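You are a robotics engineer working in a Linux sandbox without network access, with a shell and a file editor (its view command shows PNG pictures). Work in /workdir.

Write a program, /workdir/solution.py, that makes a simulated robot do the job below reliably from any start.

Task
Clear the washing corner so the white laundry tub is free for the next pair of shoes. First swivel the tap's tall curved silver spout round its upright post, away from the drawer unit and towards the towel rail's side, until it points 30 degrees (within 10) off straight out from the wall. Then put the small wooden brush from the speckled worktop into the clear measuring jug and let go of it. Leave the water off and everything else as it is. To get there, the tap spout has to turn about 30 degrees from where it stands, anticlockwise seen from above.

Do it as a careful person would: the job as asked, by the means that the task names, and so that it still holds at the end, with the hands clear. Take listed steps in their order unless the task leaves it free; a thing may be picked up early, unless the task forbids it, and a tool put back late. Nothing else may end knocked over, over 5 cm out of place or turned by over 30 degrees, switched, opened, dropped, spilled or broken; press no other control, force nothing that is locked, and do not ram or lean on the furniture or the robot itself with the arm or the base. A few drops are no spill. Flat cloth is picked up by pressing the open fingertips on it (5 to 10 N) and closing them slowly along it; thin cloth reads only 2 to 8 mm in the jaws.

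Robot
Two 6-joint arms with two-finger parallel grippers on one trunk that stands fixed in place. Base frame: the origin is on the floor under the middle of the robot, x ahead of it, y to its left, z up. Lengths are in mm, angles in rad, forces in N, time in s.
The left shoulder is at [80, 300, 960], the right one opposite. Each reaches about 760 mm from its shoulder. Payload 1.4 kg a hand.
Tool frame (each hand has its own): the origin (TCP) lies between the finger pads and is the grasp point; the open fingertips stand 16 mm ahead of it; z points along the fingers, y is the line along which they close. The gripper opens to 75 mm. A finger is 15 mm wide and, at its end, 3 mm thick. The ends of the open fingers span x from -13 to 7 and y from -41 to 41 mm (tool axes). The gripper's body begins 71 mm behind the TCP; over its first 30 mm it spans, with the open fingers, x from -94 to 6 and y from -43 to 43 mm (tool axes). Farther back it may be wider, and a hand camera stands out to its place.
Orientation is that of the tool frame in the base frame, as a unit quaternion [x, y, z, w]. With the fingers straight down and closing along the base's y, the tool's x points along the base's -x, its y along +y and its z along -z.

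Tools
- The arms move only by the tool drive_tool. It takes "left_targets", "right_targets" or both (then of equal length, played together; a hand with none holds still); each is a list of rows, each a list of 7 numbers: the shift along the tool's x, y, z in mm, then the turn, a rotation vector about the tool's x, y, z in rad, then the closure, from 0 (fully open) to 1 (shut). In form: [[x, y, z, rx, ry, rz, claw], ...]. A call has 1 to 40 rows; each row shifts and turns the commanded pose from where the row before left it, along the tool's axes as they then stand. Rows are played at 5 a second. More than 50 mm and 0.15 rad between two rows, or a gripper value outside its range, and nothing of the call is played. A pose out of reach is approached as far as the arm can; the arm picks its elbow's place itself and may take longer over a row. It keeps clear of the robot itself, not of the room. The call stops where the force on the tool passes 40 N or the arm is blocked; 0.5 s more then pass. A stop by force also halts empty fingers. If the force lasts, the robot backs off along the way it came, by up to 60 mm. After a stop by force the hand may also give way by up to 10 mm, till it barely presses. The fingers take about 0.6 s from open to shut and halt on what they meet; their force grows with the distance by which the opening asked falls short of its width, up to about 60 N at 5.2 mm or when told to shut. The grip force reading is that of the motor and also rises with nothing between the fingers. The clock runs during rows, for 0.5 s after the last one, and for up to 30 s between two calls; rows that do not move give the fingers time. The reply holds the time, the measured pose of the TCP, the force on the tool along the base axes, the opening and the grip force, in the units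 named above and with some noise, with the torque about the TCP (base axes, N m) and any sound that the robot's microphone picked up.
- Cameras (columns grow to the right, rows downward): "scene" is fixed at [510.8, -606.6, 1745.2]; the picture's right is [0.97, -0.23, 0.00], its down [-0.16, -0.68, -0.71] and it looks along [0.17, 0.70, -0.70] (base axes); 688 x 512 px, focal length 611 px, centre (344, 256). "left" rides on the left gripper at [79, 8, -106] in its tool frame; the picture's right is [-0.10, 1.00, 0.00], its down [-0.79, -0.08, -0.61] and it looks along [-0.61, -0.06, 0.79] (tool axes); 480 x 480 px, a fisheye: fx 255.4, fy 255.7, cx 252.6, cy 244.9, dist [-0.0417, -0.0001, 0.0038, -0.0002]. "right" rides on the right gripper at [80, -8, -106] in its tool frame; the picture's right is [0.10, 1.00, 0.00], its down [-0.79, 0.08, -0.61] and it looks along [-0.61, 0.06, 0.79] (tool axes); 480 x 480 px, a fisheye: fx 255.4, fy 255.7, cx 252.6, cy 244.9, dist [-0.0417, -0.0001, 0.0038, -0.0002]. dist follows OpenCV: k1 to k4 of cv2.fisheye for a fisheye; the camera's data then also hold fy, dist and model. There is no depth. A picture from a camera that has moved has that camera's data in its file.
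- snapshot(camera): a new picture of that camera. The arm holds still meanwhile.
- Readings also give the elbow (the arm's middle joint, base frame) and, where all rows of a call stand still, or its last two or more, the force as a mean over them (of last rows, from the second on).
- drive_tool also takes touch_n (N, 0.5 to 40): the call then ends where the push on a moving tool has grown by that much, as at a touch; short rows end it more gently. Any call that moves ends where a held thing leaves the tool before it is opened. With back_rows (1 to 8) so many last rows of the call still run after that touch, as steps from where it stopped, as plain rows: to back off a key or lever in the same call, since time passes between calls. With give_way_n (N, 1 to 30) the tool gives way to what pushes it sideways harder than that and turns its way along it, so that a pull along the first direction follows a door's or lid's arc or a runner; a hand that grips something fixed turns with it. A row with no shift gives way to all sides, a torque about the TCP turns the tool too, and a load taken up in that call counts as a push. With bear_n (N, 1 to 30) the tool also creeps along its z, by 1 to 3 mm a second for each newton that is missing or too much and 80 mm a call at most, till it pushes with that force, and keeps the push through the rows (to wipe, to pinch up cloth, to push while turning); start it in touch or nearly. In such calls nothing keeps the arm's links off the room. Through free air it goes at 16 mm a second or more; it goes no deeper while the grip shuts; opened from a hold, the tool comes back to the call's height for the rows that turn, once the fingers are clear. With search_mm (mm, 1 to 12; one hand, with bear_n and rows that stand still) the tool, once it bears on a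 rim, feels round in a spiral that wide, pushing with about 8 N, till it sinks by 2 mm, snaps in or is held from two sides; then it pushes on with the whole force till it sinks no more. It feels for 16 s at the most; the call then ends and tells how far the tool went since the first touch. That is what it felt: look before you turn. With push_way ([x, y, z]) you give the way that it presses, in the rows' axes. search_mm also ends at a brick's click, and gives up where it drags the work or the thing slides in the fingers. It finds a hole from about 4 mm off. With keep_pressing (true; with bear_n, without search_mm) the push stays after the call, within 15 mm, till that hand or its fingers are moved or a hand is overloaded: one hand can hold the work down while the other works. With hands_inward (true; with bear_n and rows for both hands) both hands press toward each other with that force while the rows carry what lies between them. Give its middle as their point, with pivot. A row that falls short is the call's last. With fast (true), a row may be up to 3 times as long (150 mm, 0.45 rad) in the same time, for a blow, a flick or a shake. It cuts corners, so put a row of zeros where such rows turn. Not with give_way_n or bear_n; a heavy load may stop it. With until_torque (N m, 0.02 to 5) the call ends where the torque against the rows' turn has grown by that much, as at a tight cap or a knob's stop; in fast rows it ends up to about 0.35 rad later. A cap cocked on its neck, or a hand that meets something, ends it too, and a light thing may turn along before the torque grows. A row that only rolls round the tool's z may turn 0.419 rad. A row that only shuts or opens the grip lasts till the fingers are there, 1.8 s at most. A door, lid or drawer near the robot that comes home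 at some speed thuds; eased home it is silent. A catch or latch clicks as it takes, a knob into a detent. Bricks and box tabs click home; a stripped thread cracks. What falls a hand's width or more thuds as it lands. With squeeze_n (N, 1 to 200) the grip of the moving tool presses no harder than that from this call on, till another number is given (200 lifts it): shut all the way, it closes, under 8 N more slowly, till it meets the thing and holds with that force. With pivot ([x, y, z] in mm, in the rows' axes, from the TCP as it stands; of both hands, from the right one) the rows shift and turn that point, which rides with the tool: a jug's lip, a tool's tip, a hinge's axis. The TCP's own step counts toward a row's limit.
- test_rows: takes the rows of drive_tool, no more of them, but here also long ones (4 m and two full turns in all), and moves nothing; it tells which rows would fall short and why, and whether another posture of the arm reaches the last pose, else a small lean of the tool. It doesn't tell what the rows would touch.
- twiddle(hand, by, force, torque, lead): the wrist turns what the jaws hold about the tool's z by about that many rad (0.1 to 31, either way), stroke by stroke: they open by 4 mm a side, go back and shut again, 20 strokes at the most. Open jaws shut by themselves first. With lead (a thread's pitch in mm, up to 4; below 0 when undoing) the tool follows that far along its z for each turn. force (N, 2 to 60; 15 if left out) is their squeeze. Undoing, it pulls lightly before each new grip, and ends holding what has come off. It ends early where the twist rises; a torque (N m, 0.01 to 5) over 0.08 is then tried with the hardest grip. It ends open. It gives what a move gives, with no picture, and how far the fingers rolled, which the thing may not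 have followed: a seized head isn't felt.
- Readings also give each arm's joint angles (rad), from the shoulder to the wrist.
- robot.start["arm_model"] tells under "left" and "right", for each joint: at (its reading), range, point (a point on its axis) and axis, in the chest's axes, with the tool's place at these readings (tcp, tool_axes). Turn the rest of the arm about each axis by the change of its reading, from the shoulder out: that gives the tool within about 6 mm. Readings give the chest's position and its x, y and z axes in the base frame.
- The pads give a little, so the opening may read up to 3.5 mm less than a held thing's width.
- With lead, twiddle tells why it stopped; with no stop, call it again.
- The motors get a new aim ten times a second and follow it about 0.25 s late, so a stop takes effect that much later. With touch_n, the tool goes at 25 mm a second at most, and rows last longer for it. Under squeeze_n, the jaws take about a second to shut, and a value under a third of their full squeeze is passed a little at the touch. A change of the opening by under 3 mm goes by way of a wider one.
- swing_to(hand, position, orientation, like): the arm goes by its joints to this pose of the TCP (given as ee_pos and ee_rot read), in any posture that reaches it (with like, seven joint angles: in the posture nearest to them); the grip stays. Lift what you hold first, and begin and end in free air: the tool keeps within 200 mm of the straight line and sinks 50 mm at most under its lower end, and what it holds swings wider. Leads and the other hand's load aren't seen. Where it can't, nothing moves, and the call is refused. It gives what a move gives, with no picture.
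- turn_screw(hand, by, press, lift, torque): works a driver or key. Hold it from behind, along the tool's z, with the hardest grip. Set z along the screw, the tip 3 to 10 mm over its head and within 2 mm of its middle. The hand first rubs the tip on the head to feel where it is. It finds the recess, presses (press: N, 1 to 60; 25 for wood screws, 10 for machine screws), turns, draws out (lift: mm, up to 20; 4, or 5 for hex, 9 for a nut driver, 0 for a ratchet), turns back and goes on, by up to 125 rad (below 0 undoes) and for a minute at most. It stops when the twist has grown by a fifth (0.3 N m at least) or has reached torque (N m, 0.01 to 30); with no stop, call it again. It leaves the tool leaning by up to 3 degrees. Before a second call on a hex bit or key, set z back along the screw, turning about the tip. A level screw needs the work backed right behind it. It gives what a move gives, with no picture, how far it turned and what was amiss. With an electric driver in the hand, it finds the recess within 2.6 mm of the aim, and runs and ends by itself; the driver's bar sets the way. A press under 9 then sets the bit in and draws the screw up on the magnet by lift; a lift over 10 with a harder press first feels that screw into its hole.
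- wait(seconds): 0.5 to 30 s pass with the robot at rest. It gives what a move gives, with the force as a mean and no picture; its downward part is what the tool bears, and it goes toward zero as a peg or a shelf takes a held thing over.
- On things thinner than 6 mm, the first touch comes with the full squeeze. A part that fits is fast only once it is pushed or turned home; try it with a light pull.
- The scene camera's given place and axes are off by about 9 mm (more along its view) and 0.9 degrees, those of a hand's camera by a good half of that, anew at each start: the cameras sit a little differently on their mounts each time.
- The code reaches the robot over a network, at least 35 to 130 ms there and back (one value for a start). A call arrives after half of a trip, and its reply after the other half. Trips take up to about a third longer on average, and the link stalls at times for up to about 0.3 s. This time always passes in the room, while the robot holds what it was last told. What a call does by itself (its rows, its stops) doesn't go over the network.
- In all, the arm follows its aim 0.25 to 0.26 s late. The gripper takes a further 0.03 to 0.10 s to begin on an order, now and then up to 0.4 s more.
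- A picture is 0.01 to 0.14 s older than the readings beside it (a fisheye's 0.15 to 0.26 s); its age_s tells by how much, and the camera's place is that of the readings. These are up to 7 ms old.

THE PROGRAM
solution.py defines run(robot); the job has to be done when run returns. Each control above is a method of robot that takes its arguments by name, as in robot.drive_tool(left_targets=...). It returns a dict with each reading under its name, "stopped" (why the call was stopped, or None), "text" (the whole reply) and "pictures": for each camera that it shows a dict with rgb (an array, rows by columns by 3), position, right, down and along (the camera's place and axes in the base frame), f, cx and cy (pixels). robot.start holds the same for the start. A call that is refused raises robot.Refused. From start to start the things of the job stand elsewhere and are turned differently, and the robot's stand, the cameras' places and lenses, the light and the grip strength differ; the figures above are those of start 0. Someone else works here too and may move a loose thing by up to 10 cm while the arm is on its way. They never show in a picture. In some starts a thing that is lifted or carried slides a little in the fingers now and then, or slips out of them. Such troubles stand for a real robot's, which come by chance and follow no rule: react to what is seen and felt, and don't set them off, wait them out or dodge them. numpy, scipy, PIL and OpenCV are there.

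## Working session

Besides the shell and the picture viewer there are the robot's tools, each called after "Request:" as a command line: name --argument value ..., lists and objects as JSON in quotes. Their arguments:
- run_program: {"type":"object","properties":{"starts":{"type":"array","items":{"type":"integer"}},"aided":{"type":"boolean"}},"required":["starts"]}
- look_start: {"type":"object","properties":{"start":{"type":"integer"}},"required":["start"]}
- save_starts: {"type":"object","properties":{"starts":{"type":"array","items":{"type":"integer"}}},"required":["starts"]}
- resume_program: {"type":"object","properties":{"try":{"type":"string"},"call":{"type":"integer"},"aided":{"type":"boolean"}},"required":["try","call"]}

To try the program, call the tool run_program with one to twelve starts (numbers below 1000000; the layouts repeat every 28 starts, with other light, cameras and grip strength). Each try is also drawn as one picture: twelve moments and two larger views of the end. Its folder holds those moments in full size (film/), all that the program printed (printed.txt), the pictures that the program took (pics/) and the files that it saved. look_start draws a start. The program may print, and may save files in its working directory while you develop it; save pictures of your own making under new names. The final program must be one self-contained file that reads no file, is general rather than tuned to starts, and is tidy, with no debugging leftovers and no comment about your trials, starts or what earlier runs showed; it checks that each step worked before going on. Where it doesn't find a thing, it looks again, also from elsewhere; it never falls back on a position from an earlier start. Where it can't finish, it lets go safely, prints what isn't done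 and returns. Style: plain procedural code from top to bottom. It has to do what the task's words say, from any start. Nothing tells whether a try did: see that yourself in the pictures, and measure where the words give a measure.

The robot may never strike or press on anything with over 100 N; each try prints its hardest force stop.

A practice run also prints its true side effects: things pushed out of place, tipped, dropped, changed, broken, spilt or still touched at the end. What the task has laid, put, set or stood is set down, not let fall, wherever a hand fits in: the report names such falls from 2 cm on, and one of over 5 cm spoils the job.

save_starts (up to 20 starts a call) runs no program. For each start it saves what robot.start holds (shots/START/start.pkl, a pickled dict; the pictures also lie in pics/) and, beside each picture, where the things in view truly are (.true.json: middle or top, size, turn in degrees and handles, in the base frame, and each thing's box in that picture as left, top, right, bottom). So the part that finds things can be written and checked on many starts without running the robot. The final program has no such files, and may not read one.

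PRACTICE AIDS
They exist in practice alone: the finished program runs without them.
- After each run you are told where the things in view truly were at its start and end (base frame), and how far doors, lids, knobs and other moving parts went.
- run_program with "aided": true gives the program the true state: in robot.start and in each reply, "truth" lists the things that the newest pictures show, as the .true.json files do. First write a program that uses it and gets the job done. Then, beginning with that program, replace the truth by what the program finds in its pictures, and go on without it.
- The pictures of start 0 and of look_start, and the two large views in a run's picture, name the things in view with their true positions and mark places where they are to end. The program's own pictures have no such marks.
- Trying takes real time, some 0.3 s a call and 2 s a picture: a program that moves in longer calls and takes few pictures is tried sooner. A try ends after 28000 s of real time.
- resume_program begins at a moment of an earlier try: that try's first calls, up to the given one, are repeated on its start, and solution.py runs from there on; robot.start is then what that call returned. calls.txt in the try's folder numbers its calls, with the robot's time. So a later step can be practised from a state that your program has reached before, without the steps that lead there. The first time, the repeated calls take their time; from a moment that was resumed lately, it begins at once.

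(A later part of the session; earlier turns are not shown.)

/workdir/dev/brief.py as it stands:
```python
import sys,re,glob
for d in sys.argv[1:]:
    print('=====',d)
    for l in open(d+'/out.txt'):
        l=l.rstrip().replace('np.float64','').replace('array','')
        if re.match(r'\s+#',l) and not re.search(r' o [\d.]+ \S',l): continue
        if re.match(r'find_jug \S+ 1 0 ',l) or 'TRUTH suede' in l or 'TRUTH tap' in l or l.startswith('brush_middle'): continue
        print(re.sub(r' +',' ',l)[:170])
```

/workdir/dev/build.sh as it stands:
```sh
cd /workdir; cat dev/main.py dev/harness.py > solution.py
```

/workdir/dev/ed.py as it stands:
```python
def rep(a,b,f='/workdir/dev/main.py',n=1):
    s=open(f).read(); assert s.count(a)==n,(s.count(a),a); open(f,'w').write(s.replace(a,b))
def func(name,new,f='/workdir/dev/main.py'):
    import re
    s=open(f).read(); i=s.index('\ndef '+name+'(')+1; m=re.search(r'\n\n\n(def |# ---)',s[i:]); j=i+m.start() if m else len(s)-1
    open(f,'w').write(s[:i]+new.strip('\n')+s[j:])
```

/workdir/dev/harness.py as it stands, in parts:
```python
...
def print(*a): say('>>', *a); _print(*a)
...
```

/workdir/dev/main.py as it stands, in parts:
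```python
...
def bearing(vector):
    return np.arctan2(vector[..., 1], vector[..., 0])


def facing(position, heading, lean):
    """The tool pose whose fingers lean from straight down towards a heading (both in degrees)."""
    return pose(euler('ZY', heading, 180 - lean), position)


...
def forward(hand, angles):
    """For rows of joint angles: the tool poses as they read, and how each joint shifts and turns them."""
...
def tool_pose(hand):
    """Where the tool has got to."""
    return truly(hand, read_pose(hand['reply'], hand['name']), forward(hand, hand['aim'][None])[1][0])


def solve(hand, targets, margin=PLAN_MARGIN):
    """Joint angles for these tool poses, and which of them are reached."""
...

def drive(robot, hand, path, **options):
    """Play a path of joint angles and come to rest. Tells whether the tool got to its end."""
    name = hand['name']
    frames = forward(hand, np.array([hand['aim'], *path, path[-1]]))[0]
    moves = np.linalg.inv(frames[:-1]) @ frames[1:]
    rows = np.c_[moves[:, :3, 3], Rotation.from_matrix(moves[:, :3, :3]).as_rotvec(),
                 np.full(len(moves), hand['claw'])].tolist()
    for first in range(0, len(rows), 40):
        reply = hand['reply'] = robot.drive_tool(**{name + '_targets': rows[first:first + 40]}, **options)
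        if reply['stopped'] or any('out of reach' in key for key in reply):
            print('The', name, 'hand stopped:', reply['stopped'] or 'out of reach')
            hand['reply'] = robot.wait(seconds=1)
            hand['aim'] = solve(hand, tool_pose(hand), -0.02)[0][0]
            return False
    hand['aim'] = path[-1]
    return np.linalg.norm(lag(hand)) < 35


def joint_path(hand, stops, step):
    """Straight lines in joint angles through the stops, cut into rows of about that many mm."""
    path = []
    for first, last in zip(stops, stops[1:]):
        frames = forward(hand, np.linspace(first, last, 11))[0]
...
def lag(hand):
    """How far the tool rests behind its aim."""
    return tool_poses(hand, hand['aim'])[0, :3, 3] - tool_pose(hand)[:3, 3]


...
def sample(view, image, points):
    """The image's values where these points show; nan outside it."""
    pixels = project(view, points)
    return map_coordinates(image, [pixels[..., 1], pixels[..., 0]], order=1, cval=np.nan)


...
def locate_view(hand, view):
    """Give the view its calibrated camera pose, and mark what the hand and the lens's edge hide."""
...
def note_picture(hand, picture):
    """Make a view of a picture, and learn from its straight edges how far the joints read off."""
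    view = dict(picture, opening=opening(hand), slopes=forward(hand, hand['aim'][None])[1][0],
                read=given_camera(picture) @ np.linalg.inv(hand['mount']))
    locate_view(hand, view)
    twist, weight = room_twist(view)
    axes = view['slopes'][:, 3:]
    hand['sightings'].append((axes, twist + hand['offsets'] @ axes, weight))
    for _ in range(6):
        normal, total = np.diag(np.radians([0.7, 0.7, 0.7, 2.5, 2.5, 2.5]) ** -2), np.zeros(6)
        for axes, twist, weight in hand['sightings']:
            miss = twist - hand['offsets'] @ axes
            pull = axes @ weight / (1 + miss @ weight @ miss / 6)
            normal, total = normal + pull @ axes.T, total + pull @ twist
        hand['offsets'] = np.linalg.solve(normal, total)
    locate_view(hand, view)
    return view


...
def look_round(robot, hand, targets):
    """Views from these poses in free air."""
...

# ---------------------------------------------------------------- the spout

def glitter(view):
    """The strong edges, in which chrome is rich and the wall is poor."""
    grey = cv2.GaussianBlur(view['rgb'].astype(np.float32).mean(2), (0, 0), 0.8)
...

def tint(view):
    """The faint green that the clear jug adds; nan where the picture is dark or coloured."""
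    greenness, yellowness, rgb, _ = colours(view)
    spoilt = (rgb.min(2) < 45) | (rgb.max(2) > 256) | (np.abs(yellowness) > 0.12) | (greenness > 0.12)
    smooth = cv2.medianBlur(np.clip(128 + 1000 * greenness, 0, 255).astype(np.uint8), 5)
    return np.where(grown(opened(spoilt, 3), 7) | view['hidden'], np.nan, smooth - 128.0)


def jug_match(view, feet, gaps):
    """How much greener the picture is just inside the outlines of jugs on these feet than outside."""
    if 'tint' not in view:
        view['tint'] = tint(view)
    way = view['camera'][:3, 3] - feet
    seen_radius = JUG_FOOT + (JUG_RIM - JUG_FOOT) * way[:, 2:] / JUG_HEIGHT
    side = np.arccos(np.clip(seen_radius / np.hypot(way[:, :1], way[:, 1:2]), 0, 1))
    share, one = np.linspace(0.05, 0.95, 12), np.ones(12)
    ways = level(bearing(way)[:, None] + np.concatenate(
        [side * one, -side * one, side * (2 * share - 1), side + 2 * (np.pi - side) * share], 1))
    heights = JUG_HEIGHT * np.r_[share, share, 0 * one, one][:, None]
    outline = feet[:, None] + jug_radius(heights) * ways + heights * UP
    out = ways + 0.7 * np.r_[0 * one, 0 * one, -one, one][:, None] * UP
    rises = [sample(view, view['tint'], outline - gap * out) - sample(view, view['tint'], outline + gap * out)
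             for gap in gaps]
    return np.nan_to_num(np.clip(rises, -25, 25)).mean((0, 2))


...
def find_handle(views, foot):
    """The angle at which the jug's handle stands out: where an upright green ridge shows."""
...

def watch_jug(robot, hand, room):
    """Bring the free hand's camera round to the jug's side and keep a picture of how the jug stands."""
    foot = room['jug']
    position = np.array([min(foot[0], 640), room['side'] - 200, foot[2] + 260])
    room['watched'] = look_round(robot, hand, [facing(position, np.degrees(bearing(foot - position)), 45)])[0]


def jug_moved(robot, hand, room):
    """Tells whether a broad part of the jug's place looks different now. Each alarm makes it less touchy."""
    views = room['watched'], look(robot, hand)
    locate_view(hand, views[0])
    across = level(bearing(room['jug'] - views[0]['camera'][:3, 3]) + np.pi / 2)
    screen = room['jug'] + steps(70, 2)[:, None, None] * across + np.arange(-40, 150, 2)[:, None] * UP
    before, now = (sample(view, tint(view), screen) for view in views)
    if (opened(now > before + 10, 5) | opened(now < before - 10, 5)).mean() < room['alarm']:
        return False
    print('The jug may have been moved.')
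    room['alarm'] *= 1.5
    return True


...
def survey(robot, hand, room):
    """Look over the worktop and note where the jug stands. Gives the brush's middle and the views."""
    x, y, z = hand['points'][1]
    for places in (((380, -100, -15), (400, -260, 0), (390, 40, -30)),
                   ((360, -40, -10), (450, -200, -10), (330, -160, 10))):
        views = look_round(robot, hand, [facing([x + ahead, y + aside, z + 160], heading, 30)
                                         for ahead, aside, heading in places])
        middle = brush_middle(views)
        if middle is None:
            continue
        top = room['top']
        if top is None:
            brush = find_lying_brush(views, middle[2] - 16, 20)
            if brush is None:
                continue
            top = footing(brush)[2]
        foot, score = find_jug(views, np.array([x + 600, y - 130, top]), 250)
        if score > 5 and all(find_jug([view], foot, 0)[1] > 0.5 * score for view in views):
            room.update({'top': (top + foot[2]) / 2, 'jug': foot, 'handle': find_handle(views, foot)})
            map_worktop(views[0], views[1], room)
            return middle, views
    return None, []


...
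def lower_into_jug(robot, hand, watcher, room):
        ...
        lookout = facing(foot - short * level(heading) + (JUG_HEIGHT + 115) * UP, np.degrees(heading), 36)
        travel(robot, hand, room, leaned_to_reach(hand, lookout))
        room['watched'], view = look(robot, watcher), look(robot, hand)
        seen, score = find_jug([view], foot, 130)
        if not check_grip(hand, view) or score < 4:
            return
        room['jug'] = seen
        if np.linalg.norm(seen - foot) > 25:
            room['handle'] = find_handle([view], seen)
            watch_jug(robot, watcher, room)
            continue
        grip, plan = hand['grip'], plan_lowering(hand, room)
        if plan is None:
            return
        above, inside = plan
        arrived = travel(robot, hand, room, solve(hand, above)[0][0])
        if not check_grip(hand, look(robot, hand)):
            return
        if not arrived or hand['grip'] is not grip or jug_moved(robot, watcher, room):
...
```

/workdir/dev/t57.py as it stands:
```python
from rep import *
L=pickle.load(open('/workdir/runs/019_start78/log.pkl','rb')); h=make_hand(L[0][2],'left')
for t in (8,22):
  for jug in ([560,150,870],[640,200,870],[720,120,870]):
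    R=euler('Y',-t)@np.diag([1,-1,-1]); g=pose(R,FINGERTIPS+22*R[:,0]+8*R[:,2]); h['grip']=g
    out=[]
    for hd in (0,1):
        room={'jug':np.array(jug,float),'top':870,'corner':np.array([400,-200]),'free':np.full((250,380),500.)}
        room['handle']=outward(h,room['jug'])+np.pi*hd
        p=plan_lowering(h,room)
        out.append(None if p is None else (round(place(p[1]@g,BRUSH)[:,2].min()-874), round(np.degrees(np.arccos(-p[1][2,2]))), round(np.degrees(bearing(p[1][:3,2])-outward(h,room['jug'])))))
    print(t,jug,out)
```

```bash
cd /workdir/dev; sed -i "s/euler('Y',-t)/euler('ZY',0,-t)/; s/for t in (8,22)/for t in (-9,8,22)/" t57.py; python t57.py
```

```text
-9 [560, 150, 870] [(67, 68, 0), (67, 68, -30)]
-9 [640, 200, 870] [(67, 68, 0), (67, 68, -30)]
-9 [720, 120, 870] [(67, 68, 0), (69, 76, 30)]
8 [560, 150, 870] [(28, 44, 0), (34, 40, 0)]
8 [640, 200, 870] [(28, 44, 0), (40, 44, 0)]
8 [720, 120, 870] [(61, 68, 0), (61, 68, 15)]
22 [560, 150, 870] [(14, 40, 0), (34, 40, 0)]
22 [640, 200, 870] [(20, 48, 0), (32, 44, 0)]
22 [720, 120, 870] [(61, 68, 0), (64, 64, 0)]
```

```bash
cd /workdir/dev; cp main.py main_v3.py; cat > p9.py <<'E'
from ed import *
func('drive','''
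def drive(robot, hand, path, **options):
    """Play a path of joint angles and come to rest. Tells whether the tool got to its end."""
    name = hand['name']
    frames = forward(hand, np.array([hand['aim'], *path, path[-1]]))[0]
    moves = np.linalg.inv(frames[:-1]) @ frames[1:]
    rows = np.c_[moves[:, :3, 3], Rotation.from_matrix(moves[:, :3, :3]).as_rotvec(),
                 np.full(len(moves), hand['claw'])].tolist()
    for first in range(0, len(rows), 40):
        try:
            reply = hand['reply'] = robot.drive_tool(**{name + '_targets': rows[first:first + 40]}, **options)
            trouble = reply['stopped'] or next((key for key in reply if 'out of reach' in key), None)
        except robot.Refused as refusal:
            trouble = refusal
        if trouble:
            print(f'The {name} hand stopped: {trouble}')
            hand['reply'] = robot.wait(seconds=1)
            hand['aim'] = solve(hand, tool_pose(hand), -0.02)[0][0]
            return False
    hand['aim'] = path[-1]
    return np.linalg.norm(lag(hand)) < 35
''')
rep("""    if 'tint' not in view:
        view['tint'] = tint(view)
    way = view""","""    way = view""")
rep("""        hand['offsets'] = np.linalg.solve(normal, total)
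    locate_view(hand, view)
    return view""","""        hand['offsets'] = np.linalg.solve(normal, total)
    locate_view(hand, view)
    view['tint'] = tint(view)
    return view""")
s=open('main.py').read(); i=s.index('def tint(view)'); j=s.index('def jug_match'); t=s[i:j]
rep(t,'')
rep("""

# ---------------------------------------------------------------- the spout
""","""

"""+t+"""# ---------------------------------------------------------------- the spout
""")
rep("sample(view, tint(view), screen)","sample(view, view['tint'], screen)")
func('watch_jug','''
def watch_jug(robot, hand, room, views):
    """Bring the free hand's camera round to the jug's side, and note how the jug and its handle stand."""
    foot = room['jug']
    position = np.array([min(foot[0], 640), room['side'] - 200, foot[2] + 260])
    room['watched'] = look_round(robot, hand, [facing(position, np.degrees(bearing(foot - position)), 45)])[0]
    room['handle'] = find_handle(views + [room['watched']], foot)
''')
rep("""            room['handle'] = find_handle([view], seen)
            watch_jug(robot, watcher, room)
""","""            watch_jug(robot, watcher, room, [view])
""")
rep("""        watch_jug(robot, watcher, room)
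""","""        watch_jug(robot, watcher, room, views)
""")
rep("""room.update({'top': (top + foot[2]) / 2, 'jug': foot, 'handle': find_handle(views, foot)})""","""room.update({'top': (top + foot[2]) / 2, 'jug': foot})""")
E
python p9.py; python -c "import main"; sh build.sh
```

```text
(no output)
```

Request:
run_program --starts '[226,239,241,242,248,251,227,245,225,231,235,238]' --aided true

```text
start 226: the program ran to its end; ended at 166 s after 92 calls; force stops 0; side effects: none; picture: runs/020_start226/film.png
truly, at the start (base frame, mm): tap spout middle [917.0, -300.0, 1130.0], turned to 0.0 degrees (shut 0.0, open 60.0); suede brush middle [520.0, 70.0, 885.0], turned -180.0 degrees; measuring jug middle [602.0, 188.0, 942.0], turned 22.0 degrees; kettle switch middle [623.0, 369.0, 908.0], turned to 0.0 degrees (shut 0.0, open 14.0); top drawer middle [692.0, 310.0, 744.0], slid to 0.0 (shut 0.0, open 445.0); kettle base middle [679.0, 466.0, 881.0], turned -60.0 degrees; kettle middle [695.0, 438.0, 984.0], turned -60.0 degrees; kettle lid middle [681.0, 463.0, 1085.0], turned to -0.0 degrees (shut 0.0, open 82.0); second drawer middle [692.0, 310.0, 609.0], slid to 0.0 (shut 0.0, open 445.0)
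truly, at the end (base frame, mm): tap spout middle [928.0, -339.0, 1130.0], turned to 30.1 degrees (shut 0.0, open 60.0); suede brush middle [600.0, 176.0, 925.0], turned -12.0 degrees; measuring jug middle [602.0, 187.0, 942.0], turned 22.0 degrees; kettle switch middle [623.0, 369.0, 908.0], turned to 0.0 degrees (shut 0.0, open 14.0); kettle lid middle [681.0, 463.0, 1085.0], turned to -0.0 degrees (shut 0.0, open 82.0); kettle middle [695.0, 438.0, 984.0], turned -60.0 degrees; kettle base middle [679.0, 466.0, 881.0], turned -60.0 degrees; top drawer middle [692.0, 310.0, 744.0], slid to 0.0 (shut 0.0, open 445.0)
truly, parts that move: tap spout turns from 0 (shut) to 60 (open) degrees: 0 at the start, 0 to 30.1 on the way, 30.1 at the end; kettle switch turns from 0 (shut) to 14 (open) degrees: 0 at the start, 0 to 0 on the way, 0 at the end; top drawer slides from 0 (shut) to 445 (open) mm: 0 at the start, 0 to 0 on the way, 0 at the end; kettle lid turns from 0 (shut) to 82 (open) degrees: -0 at the start, -0 to -0 on the way, -0 at the end; second drawer slides from 0 (shut) to 445 (open) mm: 0 at the start, 0 to 0 on the way, 0 at the end; hot tap turns from 0 (shut) to 85 (open) degrees: 0 at the start, 0 to 0 on the way, 0 at the end; cold tap turns from 0 (shut) to 85 (open) degrees: -0 at the start, -0 to -0 on the way, -0 at the end; third drawer slides from 0 (shut) to 445 (open) mm: 0 at the start, 0 to 0 on the way, 0 at the end
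The spout stands at 0 degrees.
The spout stands at 30 degrees.
Done: the spout is turned and the brush is in the jug.

start 239: the program ran to its end; ended at 167 s after 91 calls; force stops 0; side effects: none; picture: runs/020_start239/film.png
truly, at the start (base frame, mm): tap spout middle [917.0, -300.0, 1130.0], turned to 0.0 degrees (shut 0.0, open 60.0); suede brush middle [520.0, 70.0, 885.0], turned -180.0 degrees; measuring jug middle [642.0, 200.0, 942.0], turned -12.0 degrees; kettle switch middle [623.0, 369.0, 908.0], turned to 0.0 degrees (shut 0.0, open 14.0); top drawer middle [692.0, 310.0, 744.0], slid to 0.0 (shut 0.0, open 445.0); kettle base middle [679.0, 466.0, 881.0], turned -60.0 degrees; kettle middle [695.0, 438.0, 984.0], turned -60.0 degrees; kettle lid middle [681.0, 463.0, 1085.0], turned to -0.0 degrees (shut 0.0, open 82.0); second drawer middle [692.0, 310.0, 609.0], slid to 0.0 (shut 0.0, open 445.0)
truly, at the end (base frame, mm): tap spout middle [926.0, -337.0, 1130.0], turned to 28.2 degrees (shut 0.0, open 60.0); suede brush middle [649.0, 197.0, 925.0], turned -11.0 degrees; measuring jug middle [651.0, 198.0, 942.0], turned -12.0 degrees; kettle switch middle [623.0, 369.0, 908.0], turned to 0.0 degrees (shut 0.0, open 14.0); kettle lid middle [681.0, 463.0, 1085.0], turned to -0.0 degrees (shut 0.0, open 82.0); kettle middle [695.0, 438.0, 984.0], turned -60.0 degrees; kettle base middle [679.0, 466.0, 881.0], turned -60.0 degrees; top drawer middle [692.0, 310.0, 744.0], slid to 0.0 (shut 0.0, open 445.0)
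truly, parts that move: tap spout turns from 0 (shut) to 60 (open) degrees: 0 at the start, 0 to 28.2 on the way, 28.2 at the end; kettle switch turns from 0 (shut) to 14 (open) degrees: 0 at the start, 0 to 0 on the way, 0 at the end; top drawer slides from 0 (shut) to 445 (open) mm: 0 at the start, 0 to 0 on the way, 0 at the end; kettle lid turns from 0 (shut) to 82 (open) degrees: -0 at the start, -0 to -0 on the way, -0 at the end; second drawer slides from 0 (shut) to 445 (open) mm: 0 at the start, 0 to 0 on the way, 0 at the end; hot tap turns from 0 (shut) to 85 (open) degrees: 0 at the start, 0 to 0 on the way, 0 at the end; cold tap turns from 0 (shut) to 85 (open) degrees: -0 at the start, -0 to -0 on the way, -0 at the end
The spout stands at 1 degrees.
The spout stands at 29 degrees.
Done: the spout is turned and the brush is in the jug.

start 241: the program ran to its end; ended at 162 s after 91 calls; force stops 0; side effects: none; picture: runs/020_start241/film.png
truly, at the start (base frame, mm): tap spout middle [917.0, -300.0, 1130.0], turned to 0.0 degrees (shut 0.0, open 60.0); suede brush middle [539.0, 57.0, 885.0], turned -5.0 degrees; measuring jug middle [600.0, 197.0, 942.0], turned 29.0 degrees; kettle switch middle [623.0, 369.0, 908.0], turned to 0.0 degrees (shut 0.0, open 14.0); kettle base middle [679.0, 466.0, 881.0], turned -60.0 degrees; top drawer middle [692.0, 310.0, 744.0], slid to 0.0 (shut 0.0, open 445.0); kettle middle [695.0, 438.0, 984.0], turned -60.0 degrees; kettle lid middle [681.0, 463.0, 1085.0], turned to -0.0 degrees (shut 0.0, open 82.0); second drawer middle [692.0, 310.0, 609.0], slid to 0.0 (shut 0.0, open 445.0)
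truly, at the end (base frame, mm): tap spout middle [928.0, -340.0, 1130.0], turned to 30.8 degrees (shut 0.0, open 60.0); suede brush middle [599.0, 187.0, 925.0], turned 171.0 degrees; measuring jug middle [600.0, 197.0, 942.0], turned 29.0 degrees; kettle switch middle [623.0, 369.0, 908.0], turned to 0.0 degrees (shut 0.0, open 14.0); kettle lid middle [681.0, 463.0, 1085.0], turned to -0.0 degrees (shut 0.0, open 82.0); kettle middle [695.0, 438.0, 984.0], turned -60.0 degrees; kettle base middle [679.0, 466.0, 881.0], turned -60.0 degrees; top drawer middle [692.0, 310.0, 744.0], slid to 0.0 (shut 0.0, open 445.0)
truly, parts that move: tap spout turns from 0 (shut) to 60 (open) degrees: 0 at the start, 0 to 30.8 on the way, 30.8 at the end; kettle switch turns from 0 (shut) to 14 (open) degrees: 0 at the start, 0 to 0 on the way, 0 at the end; top drawer slides from 0 (shut) to 445 (open) mm: 0 at the start, 0 to 0 on the way, 0 at the end; kettle lid turns from 0 (shut) to 82 (open) degrees: -0 at the start, -0 to -0 on the way, -0 at the end; second drawer slides from 0 (shut) to 445 (open) mm: 0 at the start, 0 to 0 on the way, 0 at the end; hot tap turns from 0 (shut) to 85 (open) degrees: 0 at the start, 0 to 0 on the way, 0 at the end; cold tap turns from 0 (shut) to 85 (open) degrees: -0 at the start, -0 to -0 on the way, -0 at the end; third drawer slides from 0 (shut) to 445 (open) mm: 0 at the start, 0 to 0 on the way, 0 at the end
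The spout stands at -0 degrees.
The spout stands at 31 degrees.
Done: the spout is turned and the brush is in the jug.

start 242: the program ran to its end; ended at 194 s after 108 calls; force stops 0; side effects: none; picture: runs/020_start242/film.png
truly, at the start (base frame, mm): tap spout middle [917.0, -300.0, 1130.0], turned to 0.0 degrees (shut 0.0, open 60.0); suede brush middle [563.0, 40.0, 885.0], turned -4.0 degrees; measuring jug middle [555.0, 174.0, 942.0], turned 179.0 degrees; kettle switch middle [623.0, 369.0, 908.0], turned to 0.0 degrees (shut 0.0, open 14.0); kettle base middle [679.0, 466.0, 881.0], turned -60.0 degrees; top drawer middle [692.0, 310.0, 744.0], slid to 0.0 (shut 0.0, open 445.0); kettle middle [695.0, 438.0, 984.0], turned -60.0 degrees; kettle lid middle [681.0, 463.0, 1085.0], turned to -0.0 degrees (shut 0.0, open 82.0); second drawer middle [692.0, 310.0, 609.0], slid to 0.0 (shut 0.0, open 445.0)
truly, at the end (base frame, mm): tap spout middle [927.0, -338.0, 1130.0], turned to 29.1 degrees (shut 0.0, open 60.0); suede brush middle [583.0, 165.0, 926.0], turned 150.0 degrees; measuring jug middle [556.0, 174.0, 942.0], turned 179.0 degrees; kettle switch middle [623.0, 369.0, 908.0], turned to 0.0 degrees (shut 0.0, open 14.0); kettle lid middle [681.0, 463.0, 1085.0], turned to -0.0 degrees (shut 0.0, open 82.0); kettle middle [695.0, 438.0, 984.0], turned -60.0 degrees; kettle base middle [679.0, 466.0, 881.0], turned -60.0 degrees; top drawer middle [692.0, 310.0, 744.0], slid to 0.0 (shut 0.0, open 445.0)
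truly, parts that move: tap spout turns from 0 (shut) to 60 (open) degrees: 0 at the start, 0 to 29.1 on the way, 29.1 at the end; kettle switch turns from 0 (shut) to 14 (open) degrees: 0 at the start, 0 to 0 on the way, 0 at the end; top drawer slides from 0 (shut) to 445 (open) mm: 0 at the start, 0 to 0 on the way, 0 at the end; kettle lid turns from 0 (shut) to 82 (open) degrees: -0 at the start, -0 to -0 on the way, -0 at the end; second drawer slides from 0 (shut) to 445 (open) mm: 0 at the start, 0 to 0 on the way, 0 at the end; hot tap turns from 0 (shut) to 85 (open) degrees: 0 at the start, 0 to 0 on the way, 0 at the end; cold tap turns from 0 (shut) to 85 (open) degrees: -0 at the start, -0 to -0 on the way, -0 at the end; third drawer slides from 0 (shut) to 445 (open) mm: 0 at the start, 0 to 0 on the way, 0 at the end
The spout stands at 0 degrees.
The spout stands at 30 degrees.
The jug may have been moved.
Done: the spout is turned and the brush is in the jug.

start 248: the program ran to its end; ended at 164 s after 91 calls; force stops 0; side effects: none; picture: runs/020_start248/film.png
truly, at the start (base frame, mm): tap spout middle [917.0, -300.0, 1130.0], turned to 0.0 degrees (shut 0.0, open 60.0); suede brush middle [520.0, 70.0, 885.0], turned -180.0 degrees; measuring jug middle [631.0, 202.0, 942.0], turned 22.0 degrees; kettle switch middle [623.0, 369.0, 908.0], turned to 0.0 degrees (shut 0.0, open 14.0); top drawer middle [692.0, 310.0, 744.0], slid to 0.0 (shut 0.0, open 445.0); kettle base middle [679.0, 466.0, 881.0], turned -60.0 degrees; kettle middle [695.0, 438.0, 984.0], turned -60.0 degrees; kettle lid middle [681.0, 463.0, 1085.0], turned to -0.0 degrees (shut 0.0, open 82.0); second drawer middle [692.0, 310.0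, 609.0], slid to 0.0 (shut 0.0, open 445.0)
truly, at the end (base frame, mm): tap spout middle [927.0, -337.0, 1130.0], turned to 28.6 degrees (shut 0.0, open 60.0); suede brush middle [630.0, 190.0, 925.0], turned -10.0 degrees; measuring jug middle [631.0, 201.0, 942.0], turned 22.0 degrees; kettle switch middle [623.0, 369.0, 908.0], turned to 0.0 degrees (shut 0.0, open 14.0); kettle lid middle [681.0, 463.0, 1085.0], turned to -0.0 degrees (shut 0.0, open 82.0); kettle middle [695.0, 438.0, 984.0], turned -60.0 degrees; kettle base middle [679.0, 466.0, 881.0], turned -60.0 degrees; top drawer middle [692.0, 310.0, 744.0], slid to 0.0 (shut 0.0, open 445.0)
truly, parts that move: tap spout turns from 0 (shut) to 60 (open) degrees: 0 at the start, 0 to 28.6 on the way, 28.6 at the end; kettle switch turns from 0 (shut) to 14 (open) degrees: 0 at the start, 0 to 0 on the way, 0 at the end; top drawer slides from 0 (shut) to 445 (open) mm: 0 at the start, 0 to 0 on the way, 0 at the end; kettle lid turns from 0 (shut) to 82 (open) degrees: -0 at the start, -0 to -0 on the way, -0 at the end; second drawer slides from 0 (shut) to 445 (open) mm: 0 at the start, 0 to 0 on the way, 0 at the end; hot tap turns from 0 (shut) to 85 (open) degrees: 0 at the start, 0 to 0 on the way, 0 at the end; cold tap turns from 0 (shut) to 85 (open) degrees: -0 at the start, -0 to -0 on the way, -0 at the end; third drawer slides from 0 (shut) to 445 (open) mm: 0 at the start, 0 to 0 on the way, 0 at the end
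The spout stands at -0 degrees.
The spout stands at 29 degrees.
Done: the spout is turned and the brush is in the jug.

start 251: the program ran to its end; ended at 170 s after 92 calls; force stops 0; side effects: none; picture: runs/020_start251/film.png
truly, at the start (base frame, mm): tap spout middle [917.0, -300.0, 1130.0], turned to 0.0 degrees (shut 0.0, open 60.0); suede brush middle [508.0, 40.0, 885.0], turned 168.0 degrees; measuring jug middle [607.0, 198.0, 942.0], turned -4.0 degrees; kettle switch middle [623.0, 369.0, 908.0], turned to 0.0 degrees (shut 0.0, open 14.0); kettle base middle [679.0, 466.0, 881.0], turned -60.0 degrees; top drawer middle [692.0, 310.0, 744.0], slid to 0.0 (shut 0.0, open 445.0); kettle middle [695.0, 438.0, 984.0], turned -60.0 degrees; kettle lid middle [681.0, 463.0, 1085.0], turned to -0.0 degrees (shut 0.0, open 82.0); second drawer middle [692.0, 310.0, 609.0], slid to 0.0 (shut 0.0, open 445.0)
truly, at the end (base frame, mm): tap spout middle [927.0, -338.0, 1130.0], turned to 29.3 degrees (shut 0.0, open 60.0); suede brush middle [604.0, 191.0, 925.0], turned -7.0 degrees; measuring jug middle [607.0, 198.0, 942.0], turned -4.0 degrees; kettle switch middle [623.0, 369.0, 908.0], turned to 0.0 degrees (shut 0.0, open 14.0); kettle lid middle [681.0, 463.0, 1085.0], turned to -0.0 degrees (shut 0.0, open 82.0); kettle middle [695.0, 438.0, 984.0], turned -60.0 degrees; kettle base middle [679.0, 466.0, 881.0], turned -60.0 degrees; top drawer middle [692.0, 310.0, 744.0], slid to 0.0 (shut 0.0, open 445.0)
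truly, parts that move: tap spout turns from 0 (shut) to 60 (open) degrees: 0 at the start, 0 to 29.3 on the way, 29.3 at the end; kettle switch turns from 0 (shut) to 14 (open) degrees: 0 at the start, 0 to 0 on the way, 0 at the end; top drawer slides from 0 (shut) to 445 (open) mm: 0 at the start, 0 to 0 on the way, 0 at the end; kettle lid turns from 0 (shut) to 82 (open) degrees: -0 at the start, -0 to -0 on the way, -0 at the end; second drawer slides from 0 (shut) to 445 (open) mm: 0 at the start, 0 to 0 on the way, 0 at the end; hot tap turns from 0 (shut) to 85 (open) degrees: 0 at the start, 0 to 0 on the way, 0 at the end; cold tap turns from 0 (shut) to 85 (open) degrees: -0 at the start, -0 to -0 on the way, -0 at the end; third drawer slides from 0 (shut) to 445 (open) mm: 0 at the start, 0 to 0 on the way, 0 at the end
The spout stands at 0 degrees.
The spout stands at 29 degrees.
Done: the spout is turned and the brush is in the jug.

start 227: the program ran to its end; ended at 160 s after 94 calls; force stops 0; side effects: none; picture: runs/020_start227/film.png
truly, at the start (base frame, mm): tap spout middle [917.0, -350.0, 1130.0], turned to 0.0 degrees (shut 0.0, open 60.0); suede brush middle [520.0, 20.0, 885.0], turned -180.0 degrees; measuring jug middle [627.0, 151.0, 942.0], turned 161.0 degrees; kettle switch middle [623.0, 319.0, 908.0], turned to 0.0 degrees (shut 0.0, open 14.0); kettle base middle [679.0, 416.0, 881.0], turned -60.0 degrees; kettle middle [695.0, 388.0, 984.0], turned -60.0 degrees; top drawer middle [692.0, 260.0, 744.0], slid to 0.0 (shut 0.0, open 445.0); kettle lid middle [681.0, 413.0, 1085.0], turned to -0.0 degrees (shut 0.0, open 82.0); second drawer middle [692.0, 260.0, 609.0], slid to 0.0 (shut 0.0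, open 445.0)
truly, at the end (base frame, mm): tap spout middle [926.0, -387.0, 1130.0], turned to 28.4 degrees (shut 0.0, open 60.0); suede brush middle [653.0, 144.0, 924.0], turned -14.0 degrees; measuring jug middle [628.0, 151.0, 942.0], turned 161.0 degrees; kettle switch middle [623.0, 319.0, 908.0], turned to 0.0 degrees (shut 0.0, open 14.0); kettle lid middle [681.0, 413.0, 1085.0], turned to -0.0 degrees (shut 0.0, open 82.0); kettle middle [695.0, 388.0, 984.0], turned -60.0 degrees; kettle base middle [679.0, 416.0, 881.0], turned -60.0 degrees; top drawer middle [692.0, 260.0, 744.0], slid to 0.0 (shut 0.0, open 445.0)
truly, parts that move: tap spout turns from 0 (shut) to 60 (open) degrees: 0 at the start, 0 to 28.4 on the way, 28.4 at the end; kettle switch turns from 0 (shut) to 14 (open) degrees: 0 at the start, 0 to 0 on the way, 0 at the end; top drawer slides from 0 (shut) to 445 (open) mm: 0 at the start, 0 to 0 on the way, 0 at the end; kettle lid turns from 0 (shut) to 82 (open) degrees: -0 at the start, -0 to -0 on the way, -0 at the end; second drawer slides from 0 (shut) to 445 (open) mm: 0 at the start, 0 to 0 on the way, 0 at the end; hot tap turns from 0 (shut) to 85 (open) degrees: 0 at the start, 0 to 0 on the way, 0 at the end; cold tap turns from 0 (shut) to 85 (open) degrees: -0 at the start, -0 to -0 on the way, -0 at the end
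The spout stands at 0 degrees.
The spout stands at 29 degrees.
Done: the spout is turned and the brush is in the jug.

start 245: the program ran to its end; ended at 119 s after 68 calls; force stops 0; side effects: none; picture: runs/020_start245/film.png
truly, at the start (base frame, mm): tap spout middle [917.0, -250.0, 1130.0], turned to 0.0 degrees (shut 0.0, open 60.0); suede brush middle [503.0, 182.0, 885.0], turned -90.0 degrees; measuring jug middle [680.0, 238.0, 942.0], turned -178.0 degrees; kettle switch middle [623.0, 419.0, 908.0], turned to 0.0 degrees (shut 0.0, open 14.0); top drawer middle [692.0, 360.0, 744.0], slid to 0.0 (shut 0.0, open 445.0); kettle base middle [679.0, 516.0, 881.0], turned -60.0 degrees; kettle middle [695.0, 488.0, 984.0], turned -60.0 degrees; kettle lid middle [681.0, 513.0, 1085.0], turned to -0.0 degrees (shut 0.0, open 82.0); second drawer middle [692.0, 360.0, 609.0], slid to 0.0 (shut 0.0, open 445.0)
truly, at the end (base frame, mm): tap spout middle [923.0, -280.0, 1130.0], turned to 23.0 degrees (shut 0.0, open 60.0); suede brush middle [676.0, 255.0, 924.0], turned -98.0 degrees; measuring jug middle [680.0, 239.0, 942.0], turned -178.0 degrees; kettle switch middle [623.0, 419.0, 908.0], turned to 0.0 degrees (shut 0.0, open 14.0); kettle lid middle [681.0, 513.0, 1085.0], turned to -0.0 degrees (shut 0.0, open 82.0); kettle middle [695.0, 488.0, 984.0], turned -60.0 degrees; kettle base middle [679.0, 516.0, 881.0], turned -60.0 degrees; top drawer middle [692.0, 360.0, 744.0], slid to 0.0 (shut 0.0, open 445.0)
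truly, parts that move: tap spout turns from 0 (shut) to 60 (open) degrees: 0 at the start, 0 to 23 on the way, 23 at the end; kettle switch turns from 0 (shut) to 14 (open) degrees: 0 at the start, 0 to 0 on the way, 0 at the end; top drawer slides from 0 (shut) to 445 (open) mm: 0 at the start, 0 to 0 on the way, 0 at the end; kettle lid turns from 0 (shut) to 82 (open) degrees: -0 at the start, -0 to -0 on the way, -0 at the end; second drawer slides from 0 (shut) to 445 (open) mm: 0 at the start, 0 to 0 on the way, 0 at the end; hot tap turns from 0 (shut) to 85 (open) degrees: 0 at the start, 0 to 0 on the way, 0 at the end; cold tap turns from 0 (shut) to 85 (open) degrees: -0 at the start, -0 to -0 on the way, -0 at the end
The spout stands at 0 degrees.
The spout stands at 23 degrees.
Done: the spout is turned and the brush is in the jug.

start 225: the program ran to its end; ended at 122 s after 68 calls; force stops 0; side effects: none; picture: runs/020_start225/film.png
truly, at the start (base frame, mm): tap spout middle [917.0, -300.0, 1130.0], turned to 0.0 degrees (shut 0.0, open 60.0); suede brush middle [506.0, 140.0, 885.0], turned 90.0 degrees; measuring jug middle [705.0, 151.0, 942.0], turned -132.0 degrees; kettle switch middle [623.0, 369.0, 908.0], turned to 0.0 degrees (shut 0.0, open 14.0); top drawer middle [692.0, 310.0, 744.0], slid to 0.0 (shut 0.0, open 445.0); kettle base middle [679.0, 466.0, 881.0], turned -60.0 degrees; kettle middle [695.0, 438.0, 984.0], turned -60.0 degrees; kettle lid middle [681.0, 463.0, 1085.0], turned to -0.0 degrees (shut 0.0, open 82.0); second drawer middle [692.0, 310.0, 609.0], slid to 0.0 (shut 0.0, open 445.0)
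truly, at the end (base frame, mm): tap spout middle [926.0, -336.0, 1130.0], turned to 27.3 degrees (shut 0.0, open 60.0); suede brush middle [704.0, 179.0, 923.0], turned 83.0 degrees; measuring jug middle [704.0, 151.0, 942.0], turned -132.0 degrees; kettle switch middle [623.0, 369.0, 908.0], turned to 0.0 degrees (shut 0.0, open 14.0); kettle lid middle [681.0, 463.0, 1085.0], turned to -0.0 degrees (shut 0.0, open 82.0); kettle middle [695.0, 438.0, 984.0], turned -60.0 degrees; kettle base middle [679.0, 466.0, 881.0], turned -60.0 degrees; top drawer middle [692.0, 310.0, 744.0], slid to 0.0 (shut 0.0, open 445.0)
truly, parts that move: tap spout turns from 0 (shut) to 60 (open) degrees: 0 at the start, 0 to 27.3 on the way, 27.3 at the end; kettle switch turns from 0 (shut) to 14 (open) degrees: 0 at the start, 0 to 0 on the way, 0 at the end; top drawer slides from 0 (shut) to 445 (open) mm: 0 at the start, 0 to 0 on the way, 0 at the end; kettle lid turns from 0 (shut) to 82 (open) degrees: -0 at the start, -0 to -0 on the way, -0 at the end; second drawer slides from 0 (shut) to 445 (open) mm: 0 at the start, 0 to 0 on the way, 0 at the end; hot tap turns from 0 (shut) to 85 (open) degrees: 0 at the start, 0 to 0 on the way, 0 at the end; cold tap turns from 0 (shut) to 85 (open) degrees: -0 at the start, -0 to -0 on the way, -0 at the end
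The spout stands at 0 degrees.
The spout stands at 28 degrees.
Done: the spout is turned and the brush is in the jug.

start 231: the program ran to its end; ended at 118 s after 68 calls; force stops 0; side effects: none; picture: runs/020_start231/film.png
truly, at the start (base frame, mm): tap spout middle [917.0, -350.0, 1130.0], turned to 0.0 degrees (shut 0.0, open 60.0); suede brush middle [503.0, 87.0, 885.0], turned -89.0 degrees; measuring jug middle [696.0, 39.0, 942.0], turned 54.0 degrees; kettle switch middle [623.0, 319.0, 908.0], turned to 0.0 degrees (shut 0.0, open 14.0); kettle base middle [679.0, 416.0, 881.0], turned -60.0 degrees; kettle middle [695.0, 388.0, 984.0], turned -60.0 degrees; top drawer middle [692.0, 260.0, 744.0], slid to 0.0 (shut 0.0, open 445.0); kettle lid middle [681.0, 413.0, 1085.0], turned to -0.0 degrees (shut 0.0, open 82.0); second drawer middle [692.0, 260.0, 609.0], slid to 0.0 (shut 0.0, open 445.0)
truly, at the end (base frame, mm): tap spout middle [929.0, -392.0, 1130.0], turned to 32.3 degrees (shut 0.0, open 60.0); suede brush middle [659.0, 21.0, 925.0], turned 78.0 degrees; measuring jug middle [695.0, 39.0, 942.0], turned 54.0 degrees; kettle switch middle [623.0, 319.0, 908.0], turned to 0.0 degrees (shut 0.0, open 14.0); kettle lid middle [681.0, 413.0, 1085.0], turned to -0.0 degrees (shut 0.0, open 82.0); kettle middle [695.0, 388.0, 984.0], turned -60.0 degrees; kettle base middle [679.0, 416.0, 881.0], turned -60.0 degrees; top drawer middle [692.0, 260.0, 744.0], slid to 0.0 (shut 0.0, open 445.0)
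truly, parts that move: tap spout turns from 0 (shut) to 60 (open) degrees: 0 at the start, 0 to 32.3 on the way, 32.3 at the end; kettle switch turns from 0 (shut) to 14 (open) degrees: 0 at the start, 0 to 0 on the way, 0 at the end; top drawer slides from 0 (shut) to 445 (open) mm: 0 at the start, 0 to 0 on the way, 0 at the end; kettle lid turns from 0 (shut) to 82 (open) degrees: -0 at the start, -0 to -0 on the way, -0 at the end; second drawer slides from 0 (shut) to 445 (open) mm: 0 at the start, 0 to 0 on the way, 0 at the end; hot tap turns from 0 (shut) to 85 (open) degrees: 0 at the start, 0 to 0 on the way, 0 at the end; cold tap turns from 0 (shut) to 85 (open) degrees: -0 at the start, -0 to -0 on the way, -0 at the end
The spout stands at 0 degrees.
The spout stands at 32 degrees.
Done: the spout is turned and the brush is in the jug.

start 235: the program ran to its end; ended at 119 s after 68 calls; force stops 0; side effects: none; picture: runs/020_start235/film.png
truly, at the start (base frame, mm): tap spout middle [917.0, -350.0, 1130.0], turned to 0.0 degrees (shut 0.0, open 60.0); suede brush middle [521.0, 119.0, 885.0], turned -76.0 degrees; measuring jug middle [668.0, 43.0, 942.0], turned 99.0 degrees; kettle switch middle [623.0, 319.0, 908.0], turned to 0.0 degrees (shut 0.0, open 14.0); kettle base middle [679.0, 416.0, 881.0], turned -60.0 degrees; kettle middle [695.0, 388.0, 984.0], turned -60.0 degrees; top drawer middle [692.0, 260.0, 744.0], slid to 0.0 (shut 0.0, open 445.0); kettle lid middle [681.0, 413.0, 1085.0], turned to -0.0 degrees (shut 0.0, open 82.0); second drawer middle [692.0, 260.0, 609.0], slid to 0.0 (shut 0.0, open 445.0)
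truly, at the end (base frame, mm): tap spout middle [926.0, -387.0, 1130.0], turned to 28.0 degrees (shut 0.0, open 60.0); suede brush middle [647.0, 33.0, 922.0], turned -5.0 degrees; measuring jug middle [666.0, 44.0, 942.0], turned 99.0 degrees; kettle switch middle [623.0, 319.0, 908.0], turned to 0.0 degrees (shut 0.0, open 14.0); kettle lid middle [681.0, 413.0, 1085.0], turned to -0.0 degrees (shut 0.0, open 82.0); kettle middle [695.0, 388.0, 984.0], turned -60.0 degrees; kettle base middle [679.0, 416.0, 881.0], turned -60.0 degrees; top drawer middle [692.0, 260.0, 744.0], slid to 0.0 (shut 0.0, open 445.0)
truly, parts that move: tap spout turns from 0 (shut) to 60 (open) degrees: 0 at the start, 0 to 28 on the way, 28 at the end; kettle switch turns from 0 (shut) to 14 (open) degrees: 0 at the start, 0 to 0 on the way, 0 at the end; top drawer slides from 0 (shut) to 445 (open) mm: 0 at the start, 0 to 0 on the way, 0 at the end; kettle lid turns from 0 (shut) to 82 (open) degrees: -0 at the start, -0 to -0 on the way, -0 at the end; second drawer slides from 0 (shut) to 445 (open) mm: 0 at the start, 0 to 0 on the way, 0 at the end; hot tap turns from 0 (shut) to 85 (open) degrees: 0 at the start, 0 to 0 on the way, 0 at the end; cold tap turns from 0 (shut) to 85 (open) degrees: -0 at the start, -0 to -0 on the way, -0 at the end
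The spout stands at 0 degrees.
The spout stands at 29 degrees.
Done: the spout is turned and the brush is in the jug.

start 238: the program ran to its end; ended at 163 s after 93 calls; force stops 0; side effects: none; picture: runs/020_start238/film.png
truly, at the start (base frame, mm): tap spout middle [917.0, -350.0, 1130.0], turned to 0.0 degrees (shut 0.0, open 60.0); suede brush middle [520.0, 20.0, 885.0], turned -180.0 degrees; measuring jug middle [691.0, 37.0, 942.0], turned -27.0 degrees; kettle switch middle [623.0, 319.0, 908.0], turned to 0.0 degrees (shut 0.0, open 14.0); kettle base middle [679.0, 416.0, 881.0], turned -60.0 degrees; kettle middle [695.0, 388.0, 984.0], turned -60.0 degrees; top drawer middle [692.0, 260.0, 744.0], slid to 0.0 (shut 0.0, open 445.0); kettle lid middle [681.0, 413.0, 1085.0], turned to -0.0 degrees (shut 0.0, open 82.0); second drawer middle [692.0, 260.0, 609.0], slid to 0.0 (shut 0.0, open 445.0)
truly, at the end (base frame, mm): tap spout middle [926.0, -386.0, 1130.0], turned to 27.3 degrees (shut 0.0, open 60.0); suede brush middle [663.0, 59.0, 923.0], turned 109.0 degrees; measuring jug middle [690.0, 37.0, 942.0], turned -27.0 degrees; kettle switch middle [623.0, 319.0, 908.0], turned to 0.0 degrees (shut 0.0, open 14.0); kettle lid middle [681.0, 413.0, 1085.0], turned to -0.0 degrees (shut 0.0, open 82.0); kettle middle [695.0, 388.0, 984.0], turned -60.0 degrees; kettle base middle [679.0, 416.0, 881.0], turned -60.0 degrees; top drawer middle [692.0, 260.0, 744.0], slid to 0.0 (shut 0.0, open 445.0)
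truly, parts that move: tap spout turns from 0 (shut) to 60 (open) degrees: 0 at the start, 0 to 27.3 on the way, 27.3 at the end; kettle switch turns from 0 (shut) to 14 (open) degrees: 0 at the start, 0 to 0 on the way, 0 at the end; top drawer slides from 0 (shut) to 445 (open) mm: 0 at the start, 0 to 0 on the way, 0 at the end; kettle lid turns from 0 (shut) to 82 (open) degrees: -0 at the start, -0 to -0 on the way, -0 at the end; second drawer slides from 0 (shut) to 445 (open) mm: 0 at the start, 0 to 0 on the way, 0 at the end; hot tap turns from 0 (shut) to 85 (open) degrees: 0 at the start, 0 to 0 on the way, 0 at the end; cold tap turns from 0 (shut) to 85 (open) degrees: -0 at the start, -0 to -0 on the way, -0 at the end
The spout stands at 0 degrees.
The spout stands at 29 degrees.
Done: the spout is turned and the brush is in the jug.
```

```bash
cd /workdir; python dev/brief.py runs/020_start239 runs/020_start242; grep -n "TRUTH meas" -B6 runs/020_start239/out.txt | tail -40 | cut -c1-150
```

```text
===== runs/020_start239
 TRUTH measuring jug [642.0, 200.0, 942.0] -12.0 0 None
mount_shift 0.0s [-6.2 -1.5 7.7]
mount_shift 0.0s [2. 0.5 3.8]
find_spout 0.6s [ 997.9 -294.8 942. 0.6] err [ 2.9 5.2 -8. 0.6]
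>> The spout stands at 1 degrees.
find_spout 0.2s [ 997.9 -294.8 941. 0.6] err [ 2.9 5.2 -9. 0.6]
find_spout 0.6s [ 995.9 -296.8 940. 28.8] err [ 0.9 3.2 -10. 0.6]
>> The spout stands at 29 degrees.
find_lying_brush 0.3s [525.3 65.6 882. ] 0 up 1.0 err (([ 5.3, -4.4, -3. ]), (0.1))
find_jug 0.2s 3 250 [633.9 201. 868.5] 16.0 err [ 6. -2. -1.5]
map_worktop 0.1s 470 7 867.0
find_handle 0.0s 348 348.0
find_lying_brush 0.3s [525.2 65.6 882. ] 0 up 1.0 err (([ 5.2, -4.4, -3. ]), (0.1))
plan_pinch 0.7s [517.7 65.6 882.7] z [ 24. 0. -97.] x [-97. -0. -24.] False
find_lying_brush 0.1s [521.7 68.4 890.3] -0 up 1.0 err (([ 1.7, -1.6, 5.3]), (-0.3))
jug_moved 0.1s False
confirm_brush 0.1s [521.9 69.1 890. ] -0 up 1.0 err (([ 1.9, -0.9, 5. ]), (-0.5))
check_grip 0.1s [-8. 0. 2.5] t -13 world err [ 2.3 -1.7 3.8] offs [ 0.2 0.2 0.2 2.3 0.3 -1.6]
plan_set_down 1.6s [521.4 215.4 890.6] z [ 15. -22. -96.] x [ -3. 97. -23.]
 TRUTH measuring jug [652.0, 200.0, 942.0] -12.0 0 None
find_jug 0.2s 3 250 [642.9 203. 868. ] 15.7 err [ 5. 0. -2.]
map_worktop 0.1s 470 11 867.5
find_handle 0.0s 348 348.0
find_lying_brush 0.3s [525. 205.7 883.4] 94 up 1.0 err (([ 5. , -0.3, -1.6]), (1.4))
plan_pinch 0.1s [522.5 238.4 882.7] z [ 3. -37. -93.] x [ 7. -92. 37.] True
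find_lying_brush 0.1s [522.5 204.6 885.3] -87 up 1.0 err (([ 2.5, -1.4, 0.3]), (0.2))
jug_moved 0.1s False
confirm_brush 0.1s [521.8 204.1 884.3] -87 up 1.0 err (([ 1.8, -1.9, -0.7]), (0.3))
check_grip 0.1s [29.5 0. 13.9] t 23 world err [ 1.8 -0.4 -0.6] offs [ 0.3 0.2 0.2 2.4 0.5 -1.6]
find_jug 0.0s 1 130 [640.9 201. 868.5] 16.8 err [ 3. -2. -1.5]
check_grip 0.1s [29.5 0. 13.9] t 23 world err [ 4. -1.3 1. ] offs [ 0.3 0.2 0.2 2.4 0.5 -1.5]
plan_lowering 2.2s [658.6 198. 967.5] z [ 63. -11. -77.] x [-76. 13. -64.] from 1117.0 fall 14.0
check_grip 0.1s [29.5 0. 13.9] t 23 world err [ 2.5 -0.5 0.9] offs [ 0.1 0.2 0.2 2.4 0.5 -1.7]
jug_moved 0.1s False
 TRUTH measuring jug [651.0, 199.0, 942.0] -12.0 0 None
 TRUTH measuring jug [651.0, 198.0, 942.0] -12.0 0 None
find_jug 0.2s 3 250 [641.9 201. 869.5] 15.0 err [ 5. 0. -0.5]
map_worktop 0.1s 468 11 868.5
>> Done: the spout is turned and the brush is in the jug.
===== runs/020_start242
 TRUTH measuring jug [555.0, 174.0, 942.0] 179.0 0 None
mount_shift 0.0s [-3.7 1.3 4. ]
mount_shift 0.0s [-0.7 -0.5 1.1]
find_spout 0.6s [ 994.1 -296.9 938. 0.3] err [ -0.9 3.1 -12. 0.3]
>> The spout stands at 0 degrees.
find_spout 0.2s [ 994.1 -297.9 939. 0. ] err [ -0.9 2.1 -11. 0. ]
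find_spout 0.6s [ 996.1 -294.9 935. 29.7] err [ 1.1 5.1 -15. 0.6]
>> The spout stands at 30 degrees.
find_lying_brush 0.3s [573.2 32.5 882.3] -2 up 1.0 err (([10.2, -7.5, -2.7]), (2.1))
find_jug 0.2s 3 250 [580.1 169.2 866.3] 15.8 err [10.7 -4.5 -3.7]
map_worktop 0.1s 474 7 865.3
find_handle 0.0s 180 179.0
find_lying_brush 0.3s [573.2 32.5 882.2] -2 up 1.0 err (([10.2, -7.5, -2.8]), (2.1))
plan_pinch 0.6s [562.5 32.8 881.7] z [ 44. -1. -90.] x [-90. 3. -44.] False
find_lying_brush 0.1s [569.8 37.4 887.7] -3 up 1.0 err (([ 6.8, -2.6, 2.7]), (0.6))
jug_moved 0.1s False
confirm_brush 0.1s [570.5 39.2 888. ] -3 up 1.0 err (([ 7.5, -0.8, 3. ]), (0.6))
check_grip 0.1s [-10.5 0. 4.2] t -26 world err [ 9.6 -1.5 2.7] offs [-0.3 0.3 0.3 4. 1.2 3.2]
plan_set_down 0.9s [532.2 316.7 884.7] z [ 22. -37. -90.] x [-46. 77. -44.]
find_jug 0.2s 3 250 [579.1 170.2 868.3] 16.4 err [ 9.7 -3.5 -1.7]
map_worktop 0.1s 474 7 866.8
find_handle 0.0s 180 179.0
find_lying_brush 0.3s [544.7 307.4 879.1] 119 up 1.0 err (([ 9.7, -0.6, -5.9]), (-2.5))
plan_pinch 0.1s [529. 336.2 876.1] z [ 18. -33. -93.] x [ 44. -81. 37.] True
find_lying_brush 0.1s [538. 309.7 886.3] -59 up 1.0 err (([3. , 1.7, 1.3]), (0.4))
>> The jug may have been moved.
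jug_moved 0.1s True
find_jug 0.2s 3 250 [578.1 169.2 866.8] 16.5 err [ 8.7 -4.5 -3.2]
map_worktop 0.1s 474 7 866.8
find_handle 0.0s 180 179.0
find_lying_brush 0.3s [544.7 307.7 876.1] -62 up 1.0 err (([ 9.7, -0.3, -8.9]), (-3.0))
plan_pinch 0.1s [529.3 336.7 872.9] z [ 18. -33. -93.] x [ 43. -82. 37.] True
find_lying_brush 0.1s [538.1 310.1 887.2] -58 up 1.0 err (([3.1, 2.1, 2.2]), (0.7))
jug_moved 0.1s False
confirm_brush 0.1s [537.5 309.9 887.4] -59 up 1.0 err (([2.5, 1.9, 2.4]), (0.4))
check_grip 0.1s [28.8 0. 13.8] t 22 world err [3. 2.7 2.1] offs [-0.5 0.3 0.3 4. 0.7 3. ]
find_jug 0.0s 1 130 [580.1 170.2 868.8] 14.7 err [10.7 -3.5 -1.2]
check_grip 0.1s [28.8 0. 13.8] t 22 world err [ 3.4 -1.2 3.9] offs [-0.5 0.3 0.3 4. 0.7 3.1]
plan_lowering 2.0s [595.8 161.5 967.8] z [ 56. -31. -77.] x [-67. 37. -64.] from 1117.0 fall 15.0
check_grip 0.1s [28.8 0. 13.8] t 22 world err [2.3 3.5 3. ] offs [-0.4 0.3 0.3 4. 0.7 3.1]
jug_moved 0.1s False
 TRUTH measuring jug [556.0, 174.0, 942.0] 179.0 0 None
find_jug 0.2s 3 250 [580.1 169.2 867.8] 16.8 err [ 9.7 -4.5 -2.2]
map_worktop 0.1s 472 5 867.3
>> Done: the spout is turned and the brush is in the jug.
1-      TRUTH suede brush [520.0, 70.0, 885.0] -180.0 0 None
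2:      TRUTH measuring jug [642.0, 200.0, 942.0] -12.0 0 None
--
78-   #45 82.8 l 4 [520. 215. 903.] F [-1.  0.  2.] o 33.2 
79-      TRUTH suede brush [521.0, 206.0, 896.0] 94.0 8 None
80-   #46 84.0 l 3 [520. 215. 895.] F [1. 0. 2.] o 33.2 
81-      TRUTH suede brush [522.0, 206.0, 888.0] 94.0 8 None
82-   #47 85.6 l 4 [527. 215. 896.] F [1. 0. 2.] o 60.1 
83-      TRUTH suede brush [520.0, 206.0, 885.0] 93.0 0 None
84:      TRUTH measuring jug [652.0, 200.0, 942.0] -12.0 0 None
--
140-   #78 142.3 l 10 [653. 197. 999.] F [-7.  1. -3.] o 32.9 
141-      TRUTH suede brush [641.0, 200.0, 958.0] -10.0 67 None
142-   #79 143.7 l 4 [657. 197. 977.] F [-9.  1. -4.] o 32.9 
143-      TRUTH suede brush [642.0, 200.0, 937.0] -10.0 64 None
144-   #80 145.3 l 4 [657. 197. 977.] F [-2.  1. -1.] o 47.9 
145-      TRUTH suede brush [649.0, 198.0, 925.0] -10.0 60 None
146:      TRUTH measuring jug [651.0, 199.0, 942.0] -12.0 0 None
147-   #81 wait {'seconds': 1}
148-   #82 150.6 l 15 [ 635.  201. 1123.] F [10. -2.  5.] o 47.9 
149-      TRUTH suede brush [649.0, 197.0, 925.0] -11.0 60 None
150:      TRUTH measuring jug [651.0, 198.0, 942.0] -12.0 0 None
```

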